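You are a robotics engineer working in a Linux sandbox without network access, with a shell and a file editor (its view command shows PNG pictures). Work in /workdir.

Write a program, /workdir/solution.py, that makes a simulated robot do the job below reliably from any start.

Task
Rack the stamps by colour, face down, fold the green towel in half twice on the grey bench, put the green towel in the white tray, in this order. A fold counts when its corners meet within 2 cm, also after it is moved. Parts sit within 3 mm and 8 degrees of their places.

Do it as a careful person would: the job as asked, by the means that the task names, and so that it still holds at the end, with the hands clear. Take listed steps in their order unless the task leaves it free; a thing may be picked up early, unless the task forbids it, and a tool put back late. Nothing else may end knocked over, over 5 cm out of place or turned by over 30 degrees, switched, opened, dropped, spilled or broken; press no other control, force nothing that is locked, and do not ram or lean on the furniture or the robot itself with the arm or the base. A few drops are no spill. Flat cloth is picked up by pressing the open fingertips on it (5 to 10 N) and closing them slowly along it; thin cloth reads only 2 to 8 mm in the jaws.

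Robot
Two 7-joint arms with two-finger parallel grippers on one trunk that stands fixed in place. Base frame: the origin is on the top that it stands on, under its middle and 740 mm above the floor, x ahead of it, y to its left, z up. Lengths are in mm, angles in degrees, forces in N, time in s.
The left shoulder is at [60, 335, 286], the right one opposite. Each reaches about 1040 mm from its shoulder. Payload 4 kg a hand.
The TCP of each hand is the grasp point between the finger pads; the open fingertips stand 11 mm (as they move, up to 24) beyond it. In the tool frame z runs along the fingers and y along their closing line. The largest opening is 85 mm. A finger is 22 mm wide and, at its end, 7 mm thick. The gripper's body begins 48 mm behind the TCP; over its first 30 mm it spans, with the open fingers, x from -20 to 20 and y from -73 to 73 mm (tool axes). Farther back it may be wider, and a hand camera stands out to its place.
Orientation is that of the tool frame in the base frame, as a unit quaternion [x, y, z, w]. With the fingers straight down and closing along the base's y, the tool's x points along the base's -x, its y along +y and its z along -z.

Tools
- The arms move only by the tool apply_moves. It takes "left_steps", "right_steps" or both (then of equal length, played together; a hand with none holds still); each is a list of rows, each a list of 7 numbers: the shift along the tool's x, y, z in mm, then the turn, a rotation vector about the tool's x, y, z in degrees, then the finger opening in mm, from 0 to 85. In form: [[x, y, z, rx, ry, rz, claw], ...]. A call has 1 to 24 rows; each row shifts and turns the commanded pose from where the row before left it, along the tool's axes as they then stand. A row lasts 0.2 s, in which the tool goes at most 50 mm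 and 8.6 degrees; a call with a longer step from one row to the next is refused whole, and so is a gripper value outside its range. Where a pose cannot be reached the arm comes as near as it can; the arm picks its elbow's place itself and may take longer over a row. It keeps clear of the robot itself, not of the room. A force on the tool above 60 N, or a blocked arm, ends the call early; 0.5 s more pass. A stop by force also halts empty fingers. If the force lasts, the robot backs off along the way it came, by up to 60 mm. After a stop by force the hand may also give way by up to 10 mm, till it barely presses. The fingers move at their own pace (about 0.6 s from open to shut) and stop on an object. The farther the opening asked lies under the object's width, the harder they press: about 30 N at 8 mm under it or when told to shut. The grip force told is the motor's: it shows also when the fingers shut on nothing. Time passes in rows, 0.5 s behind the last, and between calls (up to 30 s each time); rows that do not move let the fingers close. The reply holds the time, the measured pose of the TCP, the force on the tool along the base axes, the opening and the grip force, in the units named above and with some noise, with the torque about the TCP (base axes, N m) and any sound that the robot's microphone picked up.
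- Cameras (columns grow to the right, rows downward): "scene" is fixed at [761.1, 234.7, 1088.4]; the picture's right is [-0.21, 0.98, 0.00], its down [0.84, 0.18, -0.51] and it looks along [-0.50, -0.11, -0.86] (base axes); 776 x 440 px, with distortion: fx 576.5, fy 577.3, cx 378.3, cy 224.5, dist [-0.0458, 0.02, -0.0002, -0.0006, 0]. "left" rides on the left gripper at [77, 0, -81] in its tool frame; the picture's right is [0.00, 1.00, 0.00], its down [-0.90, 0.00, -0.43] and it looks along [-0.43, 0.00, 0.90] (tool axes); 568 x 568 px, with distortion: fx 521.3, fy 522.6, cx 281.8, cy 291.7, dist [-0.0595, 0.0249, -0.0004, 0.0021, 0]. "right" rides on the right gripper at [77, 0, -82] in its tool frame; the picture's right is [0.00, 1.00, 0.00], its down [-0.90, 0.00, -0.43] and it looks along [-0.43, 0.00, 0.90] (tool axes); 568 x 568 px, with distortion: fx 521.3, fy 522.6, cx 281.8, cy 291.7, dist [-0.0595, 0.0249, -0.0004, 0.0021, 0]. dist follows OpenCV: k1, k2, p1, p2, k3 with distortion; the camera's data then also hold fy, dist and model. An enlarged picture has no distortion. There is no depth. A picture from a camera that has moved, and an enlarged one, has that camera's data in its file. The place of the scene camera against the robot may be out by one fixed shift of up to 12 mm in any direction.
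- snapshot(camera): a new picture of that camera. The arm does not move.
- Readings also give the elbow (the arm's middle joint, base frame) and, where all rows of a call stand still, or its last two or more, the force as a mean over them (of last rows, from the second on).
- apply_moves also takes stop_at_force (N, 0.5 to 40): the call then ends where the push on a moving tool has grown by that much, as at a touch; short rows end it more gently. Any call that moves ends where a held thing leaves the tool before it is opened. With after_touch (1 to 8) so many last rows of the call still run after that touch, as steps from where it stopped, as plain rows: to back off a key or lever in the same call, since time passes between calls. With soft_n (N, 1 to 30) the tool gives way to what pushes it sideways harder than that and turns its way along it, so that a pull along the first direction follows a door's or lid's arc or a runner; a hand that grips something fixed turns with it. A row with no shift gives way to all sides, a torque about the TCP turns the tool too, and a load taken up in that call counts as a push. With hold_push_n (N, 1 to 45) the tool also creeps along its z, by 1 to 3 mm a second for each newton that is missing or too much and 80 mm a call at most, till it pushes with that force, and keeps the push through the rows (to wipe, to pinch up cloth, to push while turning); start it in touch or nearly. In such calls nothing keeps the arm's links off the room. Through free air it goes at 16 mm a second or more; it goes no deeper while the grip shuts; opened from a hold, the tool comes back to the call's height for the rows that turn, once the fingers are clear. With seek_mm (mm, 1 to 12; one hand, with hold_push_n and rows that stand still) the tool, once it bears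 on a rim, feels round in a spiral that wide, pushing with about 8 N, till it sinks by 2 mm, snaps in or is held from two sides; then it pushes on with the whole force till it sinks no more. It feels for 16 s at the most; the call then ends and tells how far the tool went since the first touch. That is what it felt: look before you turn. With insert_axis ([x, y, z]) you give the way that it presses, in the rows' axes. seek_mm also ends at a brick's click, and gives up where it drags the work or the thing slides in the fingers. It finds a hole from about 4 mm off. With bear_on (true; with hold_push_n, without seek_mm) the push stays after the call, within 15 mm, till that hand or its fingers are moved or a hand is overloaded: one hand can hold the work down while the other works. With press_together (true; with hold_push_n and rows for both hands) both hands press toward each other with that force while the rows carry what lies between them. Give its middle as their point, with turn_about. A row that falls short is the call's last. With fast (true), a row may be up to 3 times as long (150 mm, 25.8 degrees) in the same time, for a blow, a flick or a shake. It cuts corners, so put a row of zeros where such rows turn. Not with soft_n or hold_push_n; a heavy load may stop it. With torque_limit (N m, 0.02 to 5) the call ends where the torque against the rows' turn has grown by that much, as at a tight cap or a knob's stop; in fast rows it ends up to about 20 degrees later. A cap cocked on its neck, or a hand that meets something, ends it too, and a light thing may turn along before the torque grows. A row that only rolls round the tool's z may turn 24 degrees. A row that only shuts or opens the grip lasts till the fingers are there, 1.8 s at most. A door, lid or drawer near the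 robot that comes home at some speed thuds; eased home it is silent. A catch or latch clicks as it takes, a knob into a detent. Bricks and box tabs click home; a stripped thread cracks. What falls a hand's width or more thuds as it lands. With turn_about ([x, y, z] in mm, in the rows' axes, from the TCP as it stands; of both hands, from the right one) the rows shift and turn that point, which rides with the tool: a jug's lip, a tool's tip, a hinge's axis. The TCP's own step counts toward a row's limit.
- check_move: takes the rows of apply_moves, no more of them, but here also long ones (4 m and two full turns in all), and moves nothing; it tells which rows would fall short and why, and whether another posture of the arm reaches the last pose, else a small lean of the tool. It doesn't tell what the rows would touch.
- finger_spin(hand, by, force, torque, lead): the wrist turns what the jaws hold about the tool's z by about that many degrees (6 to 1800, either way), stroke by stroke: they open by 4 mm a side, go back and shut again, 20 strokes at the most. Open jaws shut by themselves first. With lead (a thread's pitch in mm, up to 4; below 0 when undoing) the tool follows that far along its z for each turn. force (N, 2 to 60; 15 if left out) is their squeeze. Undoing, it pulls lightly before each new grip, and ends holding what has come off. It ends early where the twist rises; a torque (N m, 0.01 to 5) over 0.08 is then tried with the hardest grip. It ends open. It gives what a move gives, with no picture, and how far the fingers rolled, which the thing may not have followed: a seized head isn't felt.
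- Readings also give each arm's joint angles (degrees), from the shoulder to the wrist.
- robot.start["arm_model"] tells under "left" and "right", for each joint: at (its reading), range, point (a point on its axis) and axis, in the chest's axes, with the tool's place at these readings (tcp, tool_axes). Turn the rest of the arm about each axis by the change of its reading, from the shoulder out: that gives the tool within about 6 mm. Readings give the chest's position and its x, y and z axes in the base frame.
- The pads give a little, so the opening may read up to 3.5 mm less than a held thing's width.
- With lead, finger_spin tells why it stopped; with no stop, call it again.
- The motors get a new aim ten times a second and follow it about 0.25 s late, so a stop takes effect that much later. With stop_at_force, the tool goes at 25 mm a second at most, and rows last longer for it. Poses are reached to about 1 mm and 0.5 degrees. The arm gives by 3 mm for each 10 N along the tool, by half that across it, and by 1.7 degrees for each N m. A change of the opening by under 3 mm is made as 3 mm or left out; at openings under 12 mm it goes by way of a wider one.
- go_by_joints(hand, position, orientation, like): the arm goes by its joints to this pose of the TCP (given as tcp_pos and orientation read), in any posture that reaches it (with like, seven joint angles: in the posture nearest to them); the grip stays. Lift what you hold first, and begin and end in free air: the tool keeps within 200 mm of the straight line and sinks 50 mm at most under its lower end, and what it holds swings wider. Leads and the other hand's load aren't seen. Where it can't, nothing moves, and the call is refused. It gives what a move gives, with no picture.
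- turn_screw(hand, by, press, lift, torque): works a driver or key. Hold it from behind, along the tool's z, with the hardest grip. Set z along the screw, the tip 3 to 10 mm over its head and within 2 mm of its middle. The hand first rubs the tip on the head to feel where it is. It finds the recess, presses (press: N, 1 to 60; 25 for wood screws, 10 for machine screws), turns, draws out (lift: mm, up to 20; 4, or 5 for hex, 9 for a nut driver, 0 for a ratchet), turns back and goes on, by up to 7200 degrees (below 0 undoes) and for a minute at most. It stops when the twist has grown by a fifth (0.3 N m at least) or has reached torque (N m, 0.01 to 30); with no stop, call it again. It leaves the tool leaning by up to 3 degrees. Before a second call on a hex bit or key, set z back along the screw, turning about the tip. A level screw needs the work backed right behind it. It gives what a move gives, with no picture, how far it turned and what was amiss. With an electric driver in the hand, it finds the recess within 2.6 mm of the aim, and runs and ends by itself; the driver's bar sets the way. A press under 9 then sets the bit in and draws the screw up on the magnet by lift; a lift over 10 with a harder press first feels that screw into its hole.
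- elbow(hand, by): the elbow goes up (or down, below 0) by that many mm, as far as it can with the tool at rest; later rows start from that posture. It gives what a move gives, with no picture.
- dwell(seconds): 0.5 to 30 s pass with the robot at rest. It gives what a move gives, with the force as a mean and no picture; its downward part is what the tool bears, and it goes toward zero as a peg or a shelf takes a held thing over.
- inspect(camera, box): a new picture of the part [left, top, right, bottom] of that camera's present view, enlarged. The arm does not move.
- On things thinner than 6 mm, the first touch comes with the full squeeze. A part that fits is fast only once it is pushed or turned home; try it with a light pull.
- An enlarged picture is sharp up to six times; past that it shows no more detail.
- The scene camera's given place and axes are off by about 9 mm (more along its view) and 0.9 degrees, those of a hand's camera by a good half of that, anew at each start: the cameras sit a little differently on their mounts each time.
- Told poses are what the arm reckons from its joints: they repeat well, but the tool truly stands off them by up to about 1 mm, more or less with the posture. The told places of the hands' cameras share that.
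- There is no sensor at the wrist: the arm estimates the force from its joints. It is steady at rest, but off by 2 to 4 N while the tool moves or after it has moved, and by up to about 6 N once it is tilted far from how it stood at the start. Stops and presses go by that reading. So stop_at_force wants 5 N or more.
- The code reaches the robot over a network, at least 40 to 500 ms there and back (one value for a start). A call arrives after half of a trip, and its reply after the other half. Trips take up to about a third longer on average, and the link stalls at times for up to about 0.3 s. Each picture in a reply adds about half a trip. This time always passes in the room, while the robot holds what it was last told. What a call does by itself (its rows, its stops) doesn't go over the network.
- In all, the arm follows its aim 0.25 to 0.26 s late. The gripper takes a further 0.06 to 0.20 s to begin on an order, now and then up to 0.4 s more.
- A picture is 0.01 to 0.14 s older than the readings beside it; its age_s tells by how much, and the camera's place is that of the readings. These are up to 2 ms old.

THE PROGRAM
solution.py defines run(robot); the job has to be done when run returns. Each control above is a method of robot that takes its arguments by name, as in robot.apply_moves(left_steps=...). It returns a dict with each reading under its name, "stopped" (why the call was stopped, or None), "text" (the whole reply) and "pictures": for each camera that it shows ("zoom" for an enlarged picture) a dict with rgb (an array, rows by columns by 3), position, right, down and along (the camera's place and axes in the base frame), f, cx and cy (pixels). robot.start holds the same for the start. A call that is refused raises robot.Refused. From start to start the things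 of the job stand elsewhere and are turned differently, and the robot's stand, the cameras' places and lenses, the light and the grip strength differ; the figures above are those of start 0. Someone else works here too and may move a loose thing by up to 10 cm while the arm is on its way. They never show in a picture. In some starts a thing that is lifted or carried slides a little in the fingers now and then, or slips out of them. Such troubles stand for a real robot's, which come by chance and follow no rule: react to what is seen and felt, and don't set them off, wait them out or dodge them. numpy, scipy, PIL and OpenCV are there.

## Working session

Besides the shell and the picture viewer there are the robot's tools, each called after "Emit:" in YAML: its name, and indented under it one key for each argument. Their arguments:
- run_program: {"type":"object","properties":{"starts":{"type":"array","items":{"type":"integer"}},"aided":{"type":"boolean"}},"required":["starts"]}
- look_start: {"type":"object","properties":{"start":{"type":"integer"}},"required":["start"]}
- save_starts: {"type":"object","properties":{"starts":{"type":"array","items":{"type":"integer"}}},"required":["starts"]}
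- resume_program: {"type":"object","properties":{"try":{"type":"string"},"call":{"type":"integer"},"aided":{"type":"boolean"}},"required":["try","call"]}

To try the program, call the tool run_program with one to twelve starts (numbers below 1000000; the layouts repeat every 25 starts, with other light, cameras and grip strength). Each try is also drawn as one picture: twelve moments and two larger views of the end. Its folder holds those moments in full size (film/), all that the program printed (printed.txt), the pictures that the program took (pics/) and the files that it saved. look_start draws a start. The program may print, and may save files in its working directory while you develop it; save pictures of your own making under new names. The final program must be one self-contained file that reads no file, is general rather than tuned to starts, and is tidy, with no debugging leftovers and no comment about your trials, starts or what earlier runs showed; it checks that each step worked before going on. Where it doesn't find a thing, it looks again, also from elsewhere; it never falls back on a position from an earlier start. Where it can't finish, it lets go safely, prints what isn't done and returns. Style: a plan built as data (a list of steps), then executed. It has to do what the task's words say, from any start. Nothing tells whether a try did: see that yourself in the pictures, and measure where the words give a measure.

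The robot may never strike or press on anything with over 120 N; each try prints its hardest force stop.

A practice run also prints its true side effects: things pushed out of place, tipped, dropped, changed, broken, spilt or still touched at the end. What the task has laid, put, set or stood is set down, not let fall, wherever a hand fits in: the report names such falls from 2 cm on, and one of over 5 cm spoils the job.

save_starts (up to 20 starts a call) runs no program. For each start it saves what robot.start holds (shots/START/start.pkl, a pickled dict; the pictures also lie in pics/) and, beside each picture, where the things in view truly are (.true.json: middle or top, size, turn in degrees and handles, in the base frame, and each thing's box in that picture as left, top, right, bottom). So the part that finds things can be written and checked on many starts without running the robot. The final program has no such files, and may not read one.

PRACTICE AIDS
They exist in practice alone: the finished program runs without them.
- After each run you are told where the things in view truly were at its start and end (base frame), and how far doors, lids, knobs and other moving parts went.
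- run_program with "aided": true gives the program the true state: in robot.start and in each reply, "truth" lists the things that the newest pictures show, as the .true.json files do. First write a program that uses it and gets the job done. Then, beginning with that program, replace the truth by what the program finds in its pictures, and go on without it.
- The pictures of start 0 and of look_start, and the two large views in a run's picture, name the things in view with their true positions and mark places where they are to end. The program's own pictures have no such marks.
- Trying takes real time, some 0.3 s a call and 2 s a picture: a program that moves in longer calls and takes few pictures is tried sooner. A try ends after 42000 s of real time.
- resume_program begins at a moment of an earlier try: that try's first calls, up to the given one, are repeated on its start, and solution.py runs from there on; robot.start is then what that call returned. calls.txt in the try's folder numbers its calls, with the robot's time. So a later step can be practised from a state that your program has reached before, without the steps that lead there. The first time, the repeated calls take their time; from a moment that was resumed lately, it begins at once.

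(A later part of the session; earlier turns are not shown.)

```bash
cd /workdir && ls && wc -l src/*
```

```text
__pycache__
_state.py
cache
cyc.py
dbg.py
drag.py
drag2.py
e1.py
ed.py
exp.py
exp2.py
explib.py
explib2.py
final.py
first.py
hems.py
k1.py
keep.py
kin.py
layers.py
lc.sh
lg.sh
load.py
lv.sh
mk.sh
mont.py
once.py
pics
pics.py
pics2.py
pinches.py
raw.py
resume.py
runs
shots
show.sh
sl.sh
slips.py
solution.py
spr.py
src
src_good1
src_good2
src_good3
src_good4
src_good5
src_good6
src_good7
src_old1
src_old2
src_old3
src_old4
start0
t1.py
t_a.py
t_aim.py
t_bl.py
t_chi.py
t_die.py
t_die2.py
t_dump.py
t_err.py
t_fl.py
t_heaps.py
t_hh.py
t_hh2.py
t_ins.py
t_ov.py
t_rel.py
t_slid.py
t_sq.py
t_tips.py
t_top.py
t_top2.py
t_top3.py
t_tr.py
t_tr2.py
tails.py
tri.py
up4.py
view
x1.py
x2.py
zooms.py
   60 src/00_head.py
  297 src/05_motion.py
   96 src/10_vision.py
  160 src/20_stampvision.py
  356 src/30_stamps.py
  128 src/40_towelvision.py
  571 src/50_towel.py
   57 src/90_plan.py
 1725 total
```

```bash
cd /workdir && cat src/50_towel.py
```

```text
# ---------------------------------------------------------------- folding the towel

PINCH_OPENING, PINCH_FORCE, PINCH_DEPTH = 46.0, 9.5, 26.0
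CLOTH_RELEASE = 36.0
OVERHANG, DEEP_OVERHANG, CORNER_INSET = 15.0, 25.0, 15.0
DIAGONAL = float(np.hypot(TOWEL_WIDTH, TOWEL_LENGTH))
HANG_HEIGHT = TOWEL_LENGTH
LANE = 70.0
LOOKOUTS = [(300, 150, 0), (300, -100, 0), (180, 150, 0), (330, 300, 0), (300, -250, 0)]


def pinching(place, height, rotation):
    """The pose with the opened fingertips at a height over a place."""
    return Pose(at_height(place, height) - rotation.apply(UP * tip_reach(PINCH_OPENING)), rotation)


def other_than(hand):
    return HANDS[1 - HANDS.index(hand)]


class TowelWork:
    """Spreads the towel, folds it twice and lays it in the tray.

    Edges that have to meet are slid over the bench's front edge and taken by their faces, which leaves them flat."""

    def __init__(self, arms):
        self.arms = arms
        self.edge = None
        self.place = None
        self.spent = []
        self.holder = None
        self.limp = None
        self.kept = None
        self.twist = {}
        self.front = {}
        self.ends = {}
        self.size = np.array([TOWEL_WIDTH, TOWEL_LENGTH])
        self.layers = 1
        self.spreads = []
        self.smooth = False

    def find_edge(self):
        edges = [find_front_edge(self.arms.look_down("left", (BENCH_HIGH[0] - 45, y, 0), 330)) for y in (-60, 40)]
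        if np.ptp(edges) > 4:
            raise Trouble("the bench's front edge is not clearly to be seen")
        self.edge = np.mean(edges)
        log("edge", edges)

    def outline(self, hand):
        return Shape([self.arms.look(hand)], self.arms.grey[hand])

    def survey(self, hand, distance=400, level=CLOTH_LEVEL):
        """The towel's whole outline, from as many places as it takes."""
        arms, views = self.arms, []
        if self.place is None:
            scene = arms.look("scene")
            shape = Shape([scene], bench_grey(scene))
            self.place = shape.points.mean(0) if shape.area > 3000 else LOOKOUTS[0]
        low, high = (180, -250, 0), (400, 330 + 200 * SIDE[hand], 0)
        place = np.clip(self.place, low, high)
        for elsewhere in LOOKOUTS:
            views.append(arms.look_down(hand, place, distance))
            shape = Shape(views, arms.grey[hand], level)
            if shape.area < 3000:
                place = np.clip(elsewhere, low, high)
                continue
            self.place, before = shape.points.mean(0), place
            if len(shape.cut) > 20:
                place = np.clip(0.6 * shape.cut[len(shape.cut) // 2] + 0.4 * self.place, low, high)
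            if length(place - before) < 25 or len(views) > 2:
                return shape
        self.place = None
        raise Trouble("the towel is not to be seen")

    def holds(self, hand):
        return self.arms.grip[hand] == 0 and self.arms.opening(hand) >= 1.0

    def check_hold(self, *hands):
        log("hold", [self.arms.opening(hand) for hand in hands])
        for hand in hands:
            if not self.holds(hand):
                raise Trouble(f"the {hand} hand has no hold of the towel")

    def plan_pinch(self, hand, tip, other=None):
        """How well and with what turn a hand can close across a tip, with its camera on the cloth's side."""
        posts, other, choices = fixed_posts(hand) + self.arms.posts, other or self.arms.pose(other_than(hand)), []
        for skew, pitch in itertools.product((0, -25, 25, -45, 45), (0, -10, 10, -20, 20)):
            yaw = heading(tip.inward) + 180 + skew
            poses = [pinching(tip.place + PINCH_DEPTH * tip.inward, z, attitude(yaw, pitch)) for z in (0, 55, 110)]
            room = min(min(ease(hand, pose), clearance(pose, PINCH_OPENING, posts) / 3, hand_gap(pose, other) / 2, 8)
                       for pose in poses)
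            beyond = max(0, poses[0].position[0] + 22 * abs(towards(yaw)[1]) - self.edge)
            choices.append((room - beyond - abs(skew) / 15 - abs(pitch) / 5, yaw, pitch))
        return max(choices)

    def pinch(self, hand, tip):
        """Presses the open fingertips on a tip of the towel and closes them; where no fold rises, it takes more.

        Tells whether the tip was a crisp corner, which lies out square and rises at once."""
        arms, self.twist[hand] = self.arms, 0
        for more in (0, 4, 8, 12):
            _, yaw, pitch = self.plan_pinch(hand, tip)
            rotation, above = attitude(yaw, pitch), 10 + abs(pitch) / 5
            arms.travel(hand, pinching(tip.place + PINCH_DEPTH * tip.inward, 130, rotation), PINCH_OPENING + 20)
            seen = [other for other in self.outline(hand).tips() if length(other.place - tip.place) < 35]
            if not seen:
                raise Trouble("the towel's tip is no longer where it was")
            tip = min(seen, key=lambda other: length(other.place - tip.place) + other.angle / 4)
            log("pinch", hand, tip.place, heading(tip.inward), tip.angle, yaw, pitch, towel())
            spot, opening = tip.place + (PINCH_DEPTH + more) * tip.inward, PINCH_OPENING + 2 * more
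            descent = [pinching(spot, height, rotation) for height in (75, 30, above)]
            if min(hand_gap(pose, arms.pose(other_than(hand))) for pose in descent) < 2:
                raise Trouble("the other hand leaves no room at the towel's tip")
            arms.move({hand: descent}, 25, {hand: opening})
            arms.pause()
            ramp = np.r_[[opening] * 6, np.arange(opening - 4, 12, -4), 0]
            arms.follow({hand: [Pose(arms.pose(hand).position, rotation)] * len(ramp)}, {hand: ramp},
                        hold_push_n=PINCH_FORCE + float(np.clip(arms.force(hand)[2], -3, 3)))
            log("  shut", arms.force(hand), arms.tips(hand) - spot, arms.opening(hand))
            arms.push({hand: arms.shifted(hand, 30 * UP)}, 15)
            if self.holds(hand) and not arms.reading["stopped"]:
                self.kept = None if self.kept == hand else self.kept
                return not more and 89.5 < tip.angle < 100
            self.release([hand])
        raise Trouble("the fingers raise no fold in the towel")

    def release(self, hands, away=0.0, opening=CLOTH_RELEASE, rise=12):
        """Opens the fingers, draws them away from the cloth while it sinks off them, and rises clear of it."""
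        arms = self.arms
        arms.set_grip({hand: opening for hand in hands})
        arms.move({hand: arms.shifted(hand, away + rise * UP) for hand in hands}, 8)
        arms.move({hand: arms.shifted(hand, 110 * UP) for hand in hands}, 25)

    def yaw(self, hand):
        """The yaw in which a hand closes along x. Without twist, its camera is on the other hand's side."""
        return 90 * SIDE[hand] + self.twist[hand]

    def lean(self, hand):
        """With their cameras twisted outwards the hands can work close together, if their wrists lean apart."""
        return 8 * SIDE[hand] if self.twist[hand] else 0

    def carry(self, span, stations, step=20):
        """Moves both hands, span apart, through stations.

        Each gives their middle, the turn of their line, and either one lean ahead or the leans of each hand."""
        def pose(hand, middle, turn, *leans):
            lean = leans[HANDS.index(hand)] if len(leans) > 1 else (leans[0], 0)
            return tips_at(np.array(middle) + SIDE[hand] * span / 2 * towards(90 + turn),
                           self.yaw(hand) + turn, lean)

        self.arms.move({hand: [pose(hand, *station) for station in stations] for hand in HANDS}, step)
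        self.check_hold(*HANDS)

    def span(self):
        return length((self.arms.tips("left") - self.arms.tips("right"))[:2])

    def middle(self, hands=HANDS):
        return np.mean([self.arms.tips(hand) for hand in hands], 0)

    def stretch(self, span, hands):
        """Draws the hands apart to a span, or till the cloth between them is taut."""
        arms, more = self.arms, span - self.span()
        line = unit((arms.tips("left") - arms.tips("right")) * (1, 1, 0))
        if more > 0:
            arms.push({hand: arms.shifted(hand, SIDE[hand] * more / len(hands) * line) for hand in hands}, 4,
                      stop_at_force=7)
        log("stretched", round(span - more), self.span(), arms.force("left"), arms.force("right"))
        self.check_hold(*HANDS)

    def take_corner(self):
        """The right hand takes a flat, square corner on its side; one that has not served before goes first."""
        if self.holder and self.holds(self.holder):
            return
        self.arms.rest("left")
        shape = self.survey("right")

        def merit(tip):
            awkward = 8 * max(0, 5 - self.plan_pinch("right", tip)[0]) + max(0, 110 - tip.place[0]) / 2
            spent = 40 * sum(length(tip.place[:2] - place[:2]) < 60 for place in self.spent[-3:])
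            log("  tip", tip.place, round(shape.flaws(tip.place)), round(awkward), spent)
            return -shape.flaws(tip.place) - awkward - spent - tip.place[1] / 8

        tip = max(shape.tips(), key=merit, default=None)
        if tip is None:
            raise Trouble("no corner of the towel is to be seen")
        self.spent.append(tip.place)
        self.pinch("right", tip)
        self.holder = "right"

    def trail(self, hand):
        """Hangs the towel from a hand and trails it along the bench; gives the tip that comes last.

        It is drawn in over the bench's edge, which wipes that tip out flat."""
        arms, side, edge = self.arms, SIDE[hand], self.edge
        x, y, top = edge - 145, 90 - 60 * side, DIAGONAL - 15

        def pose(place, yaw, ahead, outward):
            return tips_at(place, yaw * side + self.twist[hand], (ahead, outward * side))

        self.place = np.array([x, 85 + 120 * side, 0])
        position, rotation = arms.pose(hand)
        arms.move({hand: [Pose(np.array([x + 20, (position[1] + y) / 2, max(position[2], 220)]), rotation),
                          pose((x + 30, y, top), 180, 0, 25)]}, 30)
        self.check_hold(hand)
        arms.move({hand: [pose((edge + 40, y, top), 180, -15, 25), pose((edge + 40, y, top - 110), 180, -10, 20),
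                          pose((140, y, 340), 180, 35, 5), pose((180, y + 140 * side, 290), 135, 35, 0),
                          pose((x, 85 + 360 * side, 130), 90, 18, -8)]}, 25)
        other, held = other_than(hand), arms.tips(hand)
        shape = Shape([arms.look_down(other, (x + 20, 85, 0), 330)], arms.grey[other])
        tips = [tip for tip in shape.tips() if tip.inward @ unit(held - tip.place) > 0]
        tail = max(tips, key=lambda tip: length(tip.place - held) - tip.angle / 2, default=None)
        if tail is None:
            raise Trouble("the towel does not trail out")
        log("kite", tail.place, length(tail.place - held), tail.angle, shape.flaws(tail.place), towel())
        return tail

    def take_diagonal(self):
        """The free hand takes the trailing corner. If that is not the opposite one, it trails the towel in its turn."""
        for _ in range(5):
            hand, other = self.holder, other_than(self.holder)
            tail = self.trail(hand)
            self.pinch(other, tail)
            if length(tail.place - self.arms.tips(hand)) > TOWEL_LENGTH - 50:
                return
            self.keep(other)
        raise Trouble("the towel does not hang open")

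    def next_corner(self, shape, hand):
        """Of the towel laid down from its diagonal, the free corner that comes first along the hem from a hand."""
        held = self.arms.tips(hand)
        tips = [tip for tip in shape.tips() if tip.place[0] > held[0] + 60 and length(tip.place - held) > 120]
        if not tips:
            raise Trouble("no free corner of the towel is to be seen")
        return max(tips, key=lambda tip: SIDE[hand] * heading(tip.place - held) - tip.angle / 4)

    def lean_away(self, hand, tip):
        """Leans a hand about its fingertips, so that it leaves the other one room at a tip.

        The right one leans less to its side, where its elbow would swing to the wall."""
        def leaning(lean):
            return tips_at(self.arms.tips(hand), self.yaw(hand), lean)

        def merit(lean):
            room = min(ease(hand, leaning(lean)), clearance(leaning(lean), 0, fixed_posts(hand) + self.arms.posts), 3)
            return 3 * room + self.plan_pinch(other_than(hand), tip, leaning(lean))[0]

        leans = {"left": [(25, 20), (25, 10), (35, 25), (25, 0)], "right": [(38, -10), (45, -15), (38, 0), (25, 0)]}
        log("  lean", [round(merit(lean)) for lean in leans[hand]])
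        self.arms.move({hand: leaning(max(leans[hand], key=merit))})

    def take_short_side(self):
        """Lays the towel down from its diagonal. The hand farther from the upper layer's free corner changes to it."""
        arms, taut = self.arms, DIAGONAL - 2 * PINCH_DEPTH
        self.carry(min(self.span(), taut) - 10, [((300, 0, 200), 0, 25), ((260, 30, 290), 0, 40)], 30)
        self.stretch(taut, HANDS)
        self.carry(self.span() - 8, [((self.edge + 50, 70, 260), 0, 0), ((self.edge + 50, 70, 140), 0, 0),
                                     ((self.edge - 135, 70, 115), 1, 20), ((self.edge - 230, 70, 20), 2, 25)])
        self.place = np.array([self.edge - 100, 70, 0])
        shape = Shape([arms.look_closely(self.place, 190)], arms.grey["scene"])

        def on_top(hand):
            corner = self.next_corner(shape, hand).place
            too_far = length(corner - arms.tips(hand)) > TOWEL_WIDTH + 25
            log("  top", hand, corner, too_far, shape.hem_strength(corner, -SIDE[hand] * np.arange(105, 156, 2)))
            return not too_far, shape.hem_strength(corner, -SIDE[hand] * np.arange(105, 156, 2))

        keeper = max(HANDS, key=on_top) if self.span() > TOWEL_LENGTH - 15 else "right"
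        taker = other_than(keeper)
        self.spent += [arms.tips(hand) for hand in HANDS]
        self.release([taker], 10 * AHEAD)
        tip = self.next_corner(Shape([arms.look_down(taker, self.place, 380)], arms.grey[taker]), keeper)
        log("triangle", keeper, tip.place, length(tip.place - arms.tips(keeper)), towel())
        if not 160 < length(tip.place - arms.tips(keeper)) < TOWEL_WIDTH + 10:
            raise Trouble("the towel's short side does not lie free")
        self.lean_away(keeper, tip)
        self.limp = keeper if self.pinch(taker, tip) else taker
        arms.move({hand: arms.shifted(hand, 100 * UP) for hand in HANDS}, 30)
        self.stretch(TOWEL_WIDTH - 55, [taker])
        if self.span() < TOWEL_WIDTH - 110:
            raise Trouble("the towel's short side does not come free")
        self.twist = {hand: 20 * SIDE[hand] for hand in HANDS}
        self.carry(self.span() - 3, [((350, 80, 280), 0, 20)], 30)
        self.spreads.append(0)

    def draw_in(self, x, z):
        """Hangs the towel from both hands and draws it in over the bench's edge, so that its lower side lies flat."""
< truncated lines 287-310 >
...ooks blunt. Cloth that was handled much is allowed more."""
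        log("  sharp", shape.around(corner, 45)[0])
        return shape.around(corner, 45)[0] < 107.5 + max(0, sum(self.spreads) - 3)

    def slide(self, ends, goal, behind, new_turn=0):
        """Slides the towel, with the fingertips pressed on it behind the ends of a line on it.

        The line's middle comes to the goal, and the line ends turned so far from the bench's edge."""
        arms, opening = self.arms, 16
        middle, line = (ends["left"] + ends["right"]) / 2, ends["left"] - ends["right"]

        def on(hand, part, z):
            turn = (1 - part) * (heading(line) - 90) + part * new_turn
            place = (middle + part * (at_height(goal, 0) - middle) - behind * towards(turn)
                     + SIDE[hand] * (length(line) / 2 - 25) * towards(turn + 90))
            return tips_at(place + z * UP, self.yaw(hand) + turn, (0, self.lean(hand)), opening)

        for hand in reversed(HANDS):
            if arms.miss(hand, on(hand, 0, 90)) > 30:
                above = on(hand, 0, 110)
                arms.travel(hand, Pose(above.position + 50 * SIDE[hand] * LEFT, above.rotation), opening)
        level = 1 + CLOTH_LEVEL * self.layers
        arms.move({hand: [on(hand, 0, z) for z in (40, level + 8, level)] for hand in HANDS})
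        offset = float(np.clip(max(arms.force(hand)[2] for hand in HANDS), 0, 3))
        rows = 3 + int(max(length(on(hand, 1, 0).position - on(hand, 0, 0).position) for hand in HANDS) / 10)
        parts = np.r_[[0] * 4, np.linspace(0, 1, min(rows, 19)), 1]
        log("  press", [(arms.tips(hand)[2].round(1), arms.force(hand)[2]) for hand in HANDS])
        arms.follow({hand: [on(hand, part, level) for part in parts] for hand in HANDS}, hold_push_n=7 + offset)
        log("  pressed", [(arms.tips(hand)[2].round(1), arms.force(hand)[2]) for hand in HANDS])
        arms.move({hand: on(hand, 1, 100) for hand in HANDS}, 25)

    def slide_out(self, y, overhang):
        """Slides the towel's front side just over the bench's edge; tells along y where to take its corners.

        Few layers droop soon, and then look shorter from above."""
        corners, least = self.front, min(overhang, 10 + 5 * self.layers) - 7
        half = length(corners["left"] - corners["right"]) / 2
        for _ in range(4):
            self.slide(corners, (self.edge + overhang, y), 27 + overhang)
            corners = {hand: self.outline(hand).front_corner(SIDE[hand], (self.edge, y + SIDE[hand] * half))
                       for hand in HANDS}
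            y = (corners["left"][1] + corners["right"][1]) / 2
            log("slid", corners, towel())
            if all(least < corner[0] - self.edge < overhang + 7 for corner in corners.values()):
                return {hand: corners[hand][1] - CORNER_INSET * SIDE[hand] for hand in HANDS}
        raise Trouble("the towel did not slide to the bench's edge")

    def take_faces(self, places, leans=None):
        """Takes the cloth that sticks out over the bench's edge by its faces; the lower finger sweeps it up."""
        arms, tilt, wide = self.arms, 50, 48
        across = np.array([-np.cos(np.radians(tilt)), 0, np.sin(np.radians(tilt))])

        def lower_tip_at(hand, out, z, opening):
            lean = leans[HANDS.index(hand)] if leans else self.lean(hand)
            place = (self.edge + out + 11 * np.sin(np.radians(abs(lean))), places[hand], z)
            return tips_at(place + across * opening / 2, self.yaw(hand), (tilt - max(z - 3, 0) / 4, lean), opening)

        def go(step, *stations):
            arms.move({hand: [lower_tip_at(hand, *station) for station in stations] for hand in HANDS}, step,
                      dict.fromkeys(HANDS, [station[2] for station in stations]))

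        go(35, (28, 60, wide), (28, -8, wide), (0, -24, wide))
        go(20, (0, -15, wide), (4, -7, wide), (0, -4, wide), (0, 0, wide), (0, 2, 30), (0, 3, 12), (0, 3, 0), (0, 3, 0))
        arms.pause()
        log("face", [(arms.force(hand), arms.opening(hand)) for hand in HANDS])
        if not all(map(self.holds, HANDS)):
            go(15, (0, 3, 12), (0, 2, 30), (0, 0, wide), (28, -4, wide), (28, 60, wide))
            raise Trouble("the fingers missed the towel's edge")

    def flat_side(self, shape):
        """The right and the left corner of the short side that faces the bench's edge."""
        def misfit(pair):
            right, left = (tip.place for tip in pair)
            lack, angles = TOWEL_WIDTH - length(left - right), [shape.around(tip.place, 50)[0] for tip in pair]
            return max(lack / 35, -lack / 20, abs(heading(left - right) - 90) / 35,
                       shape.crookedness(right, left) / 29, np.abs(np.subtract(angles, 95)).max() / 40)

        facing = [tip for tip in shape.tips() if tip.inward @ AHEAD < 0]
        pair = min(itertools.permutations(facing, 2), key=misfit, default=None)
        log("hem", pair and [misfit(pair), pair[0].place, pair[1].place, shape.crookedness(pair[0].place, pair[1].place), [shape.around(t.place, 50)[0] for t in pair]], towel())
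        if pair is None or misfit(pair) > 1:
            raise Trouble("the towel does not lie flat")
        return [shape.corner(-tip.inward, tip.place) for tip in pair]

    def find_side(self):
        """Notes the corners of the short side that faces the bench's edge, and whether that side lies smooth."""
        self.arms.rest("left")
        shape = self.survey("right", 430)
        right, left = self.flat_side(shape)
        self.smooth = (abs(length(left - right) - TOWEL_WIDTH) < 18 and shape.crookedness(right, left) < 15
                       and self.is_sharp(shape, right) and self.is_sharp(shape, left))
        self.twist = dict.fromkeys(HANDS, 0 if self.smooth else -180)
        ahead = np.cross(unit(left - right), UP)
        self.front = {"left": shape.on_hem(left, ahead), "right": shape.on_hem(right, ahead)}

    def find_hem(self):
        """Finds the flat side. Where it may hang over the bench's edge unseen, the towel is slid back first."""
        self.layers = 1
        for _ in range(3):
            self.find_side()
            if max(corner[0] for corner in self.front.values()) < self.edge - 2:
                break
            self.slide(self.front, (self.edge - 55, LANE), 42)
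        else:
            raise Trouble("the towel hangs over the bench's edge")
        if not self.smooth and self.spreads[-1] >= 4:
            raise Trouble("the towel does not come smooth")

    def take_hem(self):
        """Hangs the towel from the side that faces the bench's edge. A pull along it opens rolled corners."""
        self.take_faces(self.slide_out(LANE, OVERHANG if self.smooth else OVERHANG + 3))
        y = self.middle()[1]
        self.carry(self.span() + 3, [((self.edge - 20, y, 80), 0, 30)], 30)
        if self.smooth:
            self.size = np.array([1, TOWEL_LENGTH / TOWEL_WIDTH]) * length(self.front["left"] - self.front["right"])
        else:
            self.stretch(TOWEL_WIDTH - 15, HANDS)
        self.carry(self.span(), [((350, y, 240), 0, 20)], 30)

    def find_ends(self, ahead):
        """Notes the corners that lie ahead of the hands on their way; tells whether both lie out flat."""
        sharp = []
        for hand in HANDS:
            shape = self.outline(hand)
            self.ends[hand] = shape.corner(ahead + SIDE[hand] * LEFT, self.arms.tips(hand) + 90 * ahead)
            sharp.append(self.is_sharp(shape, self.ends[hand]))
        log("ends", self.ends, length(self.ends["left"] - self.ends["right"]), towel())
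        return all(sharp)

    def lay_half(self):
        """Lays the lower half of the hanging towel down, and brings the held side half way over it."""
        self.draw_in(170, 245)
        if not self.smooth:
            raise Trouble("the towel's side was not smooth when it was taken")
        self.carry(self.span(), [((175, LANE, 165), 0, 25), ((275, LANE, 95), 0, 0)])
        if not self.find_ends(AHEAD):
            raise Trouble("a corner of the towel is rolled up")
        hem = self.ends["left"] - self.ends["right"]
        if abs(length(hem) - self.size[0]) > 10 or abs(heading(hem) - 90) > 7:
            raise Trouble("the towel does not lie down straight")

    def lay_onto(self, span, ahead, stations, drift):
        """Brings the held corners down on the lying ones, allowing for their drift when they are let go.

        Stations tell how far short of the aim and how high the hands are, and their leans."""
        left, right = (self.ends[hand] - at_height(drift, 0) for hand in HANDS)
        middle, turn = (left + right) / 2, heading(left - right) - 90
        ahead = towards(heading(ahead) + turn)
        self.carry(span, [(middle - short * ahead + z * UP, turn, *leans) for short, z, *leans in stations], 15)
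        self.place = middle - 60 * ahead

    def check_fold(self, crease, size):
        """Makes sure of a fold whose crease faces a direction, and notes the front corners."""
        self.arms.rest("left")
        shape = self.survey("right", 150 + size[0])
        log("fold", towel())
        if not shape.is_folded(crease, size):
            raise Trouble("the towel's corners do not meet")
        self.front = {hand: shape.corner(AHEAD + SIDE[hand] * LEFT) for hand in HANDS}
        self.layers = round(self.size.prod() / size.prod())

    def fold_once(self):
        """Brings the held side onto the other on a shallow slope, which keeps it drawn, and slips the fingers out."""
        self.lay_onto(self.span(), AHEAD, [(40, 65, 20), (12, 30, 38), (0, 16, 45)], (15, 0))
        self.release(HANDS, 35 * AHEAD, 14, 0)
        log("laid", peek(self.arms, 200, (270, 70, 0)))

    def turn_round(self):
        """Slides the folded towel through a quarter turn, so that one end faces the bench's edge."""
        back = np.cross(UP, unit(self.ends["left"] - self.ends["right"])) * self.size[1] / 4
        self.place = np.array([self.edge - 8 - self.size[0] / 2, LANE + 10, 0])
        self.slide({hand: self.ends[hand] + back for hand in HANDS}, self.place, 0, 90)
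        self.arms.rest("right")

    def check_first_fold(self):
        self.check_fold(-LEFT, self.size / (1, 2))

    def fold_twice(self):
        """Takes both layers at the front end and lays it on the other end."""
        arms, self.twist = self.arms, dict.fromkeys(HANDS, -180)
        self.take_faces(self.slide_out(self.place[1], OVERHANG))
        span, start = self.span() + 2, at_height(self.middle(), 0)
        arc = ((-20, 45, 35, 8), (-70, 100, 15, 8), (-128, 120, 0, 8), (-184, 100, -5, 3))
        self.carry(span, [(start + (x, 0, z), 0, (tilt, lean), (tilt, -8)) for x, z, tilt, lean in arc], 15)
        self.find_ends(-AHEAD)
        descent = [(70, 100, (-5, 3), (-5, -9)), (25, 55, (0, -1), (2, -9)), (0, 14, (6, -3), (8, -9))]
        self.lay_onto(span, -AHEAD, descent, (-26, -1))
        self.release(HANDS, -42 * AHEAD, 20, -2.5)
        arms.move({hand: arms.shifted(hand, (130, 100 * SIDE[hand], 0)) for hand in HANDS})

    def check_second_fold(self):
        self.check_fold(AHEAD, self.size[::-1] / 2)

    def locate_tray(self):
        """Glare can hide a part of the rim, so the tray has to be seen twice in about the same place."""
        guess = find_tray(self.arms.look("scene"))
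        sightings = [guess[0]] if guess else []
        for place in sightings + [(x, y, 0) for y in (530, 440, 620) for x in (170, 330, 250)]:
            tray = find_tray(self.arms.look_down("left", np.maximum(place, 170 * AHEAD), 470))
            log("tray", guess, tray)
            if tray and any(length(tray[0] - earlier) < 50 for earlier in sightings):
                return tray
            if tray:
                sightings.append(tray[0])
        raise Trouble("the tray is not to be seen")

    def put_in_tray(self):
        """Takes the folded towel by both ends of its last crease, hangs it into the tray and lays it down there."""
        arms, leans = self.arms, (0, -30)
        places = self.slide_out(self.place[1], DEEP_OVERHANG)
        arms.move({hand: arms.shifted(hand, (0, 100 * SIDE[hand], 30)) for hand in HANDS})
        waiting = arms.pose("left")
        tray, turn = self.locate_tray()
        arms.travel("left", waiting, 48)
        self.take_faces({hand: places[hand] - inset * SIDE[hand] for hand, inset in zip(HANDS, (10, 15))}, leans)
        hanging, along = self.size[0] / 2 - DEEP_OVERHANG, towards(turn)

        def arc(foot, turn):
            """From hanging over a place to lying on from it, always drawn a little."""
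            way = [(0, hanging + 55)] + [(hanging * towards(angle)[1] + angle / 3, hanging * towards(angle)[0])
                                         for angle in (0, 25, 50, 75, 82)]
            return [(foot + ahead * towards(turn) + z * UP, turn, *((23, lean) for lean in leans)) for ahead, z in way]

        up = arc(at_height(self.middle(), 0) - (hanging + 20) * AHEAD, 0)[::-1]
        down = arc(at_height(tray, TRAY_FLOOR) - (self.size[0] / 2 - 48) * along, turn)
        past_shoulder = (at_height(SHOULDER["left"] + 205 * AHEAD, down[0][0][2]), *down[0][1:])
        span = self.span() + 1
        for stations in (up, [past_shoulder, down[0]], down[1:4], down[4:]):
            self.carry(span, stations)
            log("way", arms.tips("left"), arms.tips("right"), stations[-1][0])
        self.release(HANDS, 18 * along, 20, 0)
        self.place = tray
        arms.move({"right": arms.shifted("right", (0, -400, 30))})
        arms.rest("right")

    def check_tray(self):
        """Makes sure that the towel lies inside the tray, still folded, and takes the hand away."""
        tray, turn = self.locate_tray()
        shape = self.survey("left", 350, TRAY_FLOOR + 2 * CLOTH_LEVEL)
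        if (np.abs((shape.points - tray) @ np.c_[towards(turn), towards(turn + 90)]) > TRAY_SIZE / 2).any():
            raise Trouble("the towel does not lie inside the tray")
        log("fold", towel())
        if not shape.is_folded(towards(turn), self.size[::-1] / 2):
            raise Trouble("the towel's corners no longer meet")
        self.arms.travel("left", tips_at((self.edge, 200, 250), 135))

    def let_go(self):
        """Lays down over the bench whatever the hands hold of the towel, and takes them away."""
        arms = self.arms
        holding = [hand for hand in HANDS if self.holds(hand)]
        for hand in HANDS:
            if hand not in holding:
                arms.rest(hand)
        if holding:
            middle = self.middle(holding)
            goal = np.clip(middle, (250, -100, 20), (self.edge - 100, 250, 20))
            arms.push({hand: [arms.shifted(hand, at_height(goal, z) - middle) for z in (max(middle[2], 20), 20)]
                       for hand in holding}, 25)
            self.spent += [arms.tips(hand) for hand in holding]
            self.release(holding)
        for hand in holding:
            arms.rest(hand)
```

```bash
cd /workdir && sed -n 283,315p src/50_towel.py; cat src/90_plan.py src/00_head.py
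```

```text
        self.spreads.append(0)

    def draw_in(self, x, z):
        """Hangs the towel from both hands and draws it in over the bench's edge, so that its lower side lies flat."""
        edge, top = self.edge, HANG_HEIGHT + 5
        for step, stations in ((30, [(edge - 50, top, 15)]),
                               (25, [(edge + 30, top, 0), (edge + 30, top - 80, 0), (330, 230, 15), (250, z, 25),
                                     (x, z, 35)])):
            self.carry(self.span(), [((x, LANE, z), 0, lean) for x, z, lean in stations], step)

    def spread(self):
        """Draws the towel in from its pinched side, and lets go only if the other side lies flat."""
        self.check_hold(*HANDS)
        self.draw_in(170, 175)
        self.place = np.array([self.edge - 130, LANE, 0])
        self.flat_side(Shape([self.arms.look_closely(self.place, 210)], self.arms.grey["scene"]))
        self.lay_down()

    def lay_down(self):
        """Lays the held side down behind the flat one, by which the towel is taken next."""
        if not all(map(self.holds, HANDS)):
            return self.let_go()
        self.carry(self.span(), [((210, LANE, 90), 0, 15), ((265, LANE, 20), 0, 0)], 25)
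        self.release(HANDS)
        self.spreads[-1] += 1

    def is_sharp(self, shape, corner):
        """Whether a corner lies out flat: a rolled one looks blunt. Cloth that was handled much is allowed more."""
        log("  sharp", shape.around(corner, 45)[0])
        return shape.around(corner, 45)[0] < 107.5 + max(0, sum(self.spreads) - 3)

    def slide(self, ends, goal, behind, new_turn=0):
        """Slides the towel, with the fingertips pressed on it behind the ends of a line on it.
# ---------------------------------------------------------------- the plan

# After trouble in a step its recovery runs, and the plan goes on from the step whose action is its fallback.
Step = namedtuple("Step", "aim action recovery fallback tries")


def make_plan(arms):
    stamps, towel = StampWork(arms), TowelWork(arms)
    return [
        Step("find the rack", stamps.find_rack, arms.pause, stamps.find_rack, 3),
        Step("rack the stamps by colour, face down", stamps.rack_all, stamps.let_go, stamps.rack_all, 10),
        Step("check the rack", stamps.check_rack, stamps.raise_fallen, stamps.rack_all, 4),
        Step("find the bench's front edge", towel.find_edge, arms.pause, towel.find_edge, 3),
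        Step("bring in the right hand", stamps.hand_over, arms.pause, stamps.hand_over, 3),
        Step("take the towel by a corner", towel.take_corner, towel.let_go, towel.take_corner, 10),
        Step("take the opposite corner", towel.take_diagonal, towel.let_go, towel.take_corner, 10),
        Step("take the towel by a short side", towel.take_short_side, towel.let_go, towel.take_corner, 12),
        Step("spread the towel", towel.spread, towel.let_go, towel.take_corner, 10),
        Step("find the towel's flat side", towel.find_hem, towel.let_go, towel.take_corner, 12),
        Step("take the towel's flat side", towel.take_hem, towel.let_go, towel.find_hem, 12),
        Step("lay half of the towel down", towel.lay_half, towel.hang_up, towel.spread, 24),
        Step("fold the towel in half", towel.fold_once, towel.let_go, towel.take_corner, 5),
        Step("check the first fold", towel.check_first_fold, towel.let_go, towel.take_corner, 5),
        Step("fold the towel in half again", towel.fold_twice, towel.let_go, towel.check_first_fold, 6),
        Step("check the second fold", towel.check_second_fold, towel.let_go, towel.take_corner, 4),
        Step("put the towel in the tray", towel.put_in_tray, towel.let_go, towel.check_second_fold, 5),
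        Step("check the towel in the tray", towel.check_tray, towel.let_go, towel.check_tray, 3),
    ]


def execute(plan, troubles, at=0):
    """Works through a plan; gives the steps that are not done."""
    failures = [0] * len(plan)
    while at < len(plan):
        step = plan[at]
        mark(at, plan)  #dev
        try:
            step.action()
            at += 1
        except troubles as trouble:
            print(f"{step.aim}: {trouble}")
            log("TROUBLE", step.aim, trouble)
            try:
                step.recovery()
            except troubles as further:
                print(f"while letting go: {further}")
                log("TROUBLE2", further)
            failures[at] += 1
            if failures[at] >= step.tries:
                break
            at = [other.action for other in plan].index(step.fallback)
    return plan[at:]


def run(robot):
    for step in execute(make_plan(Arms(robot)), (Trouble, robot.Refused, ValueError, IndexError)):
        print("not done:", step.aim)
"""Racks the stamps by colour, folds the towel in half twice and lays it in the tray."""
import copy
import itertools
from collections import namedtuple

import cv2
import numpy as np
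from scipy import ndimage, optimize
from scipy.spatial.transform import Rotation

# The robot (mm, degrees).
HANDS = ("left", "right")
SIDE = {"left": 1, "right": -1}
SHOULDER = {hand: np.array([60.0, 330.0 * SIDE[hand], 286.0]) for hand in HANDS}
UPPER_ARM, FOREARM, WRIST = 420.8, 314.4, 309.5
CAMERA_AT = np.array([77.0, 0.0, -81.0])
CAMERA_LEAN = 25.5
FINGERS_DOWN = Rotation.from_quat([0, 1, 0, 0])
RESTING_PLACE = {"left": (440, 560, 180), "right": (520, -210, 180)}
WIDE = 85.0
AHEAD, LEFT, UP = np.eye(3)

# The fixed bench, which has a wall along its right edge, and the sizes of the parts.
BENCH_LOW, BENCH_HIGH = np.array([-245.0, -445.0]), np.array([445.0, 745.0])
STAMP_RADIUS, STAMP_HEIGHT, DIE_HEIGHT = 11.0, 50.0, 9.0
RACK_HEIGHT, RACK_PITCH, RING_RADIUS, RING_MIDDLE = 30.0, 44.0, 18.0, 15.3
HOLE_DEPTH = 22.0
TOWEL_WIDTH, TOWEL_LENGTH = 290.0, 385.0
TRAY_SIZE, TRAY_HEIGHT, TRAY_FLOOR = np.array([280.0, 230.0]), 30.0, 4.0

Pose = namedtuple("Pose", "position rotation")


class Trouble(Exception):
    """A step did not work as it should."""


def unit(v):
    v = np.asarray(v, float)
    return v / np.maximum(np.linalg.norm(v, axis=-1, keepdims=True), 1e-9)


def length(v):
    return np.linalg.norm(v, axis=-1)


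def at_height(place, z):
    return np.array([place[0], place[1], z], float)


def heading(v):
    return float(np.degrees(np.arctan2(v[1], v[0])))


def towards(degrees):
    return np.array([np.cos(np.radians(degrees)), np.sin(np.radians(degrees)), 0.0])


def wrapped(degrees):
    return (degrees + 180) % 360 - 180
```

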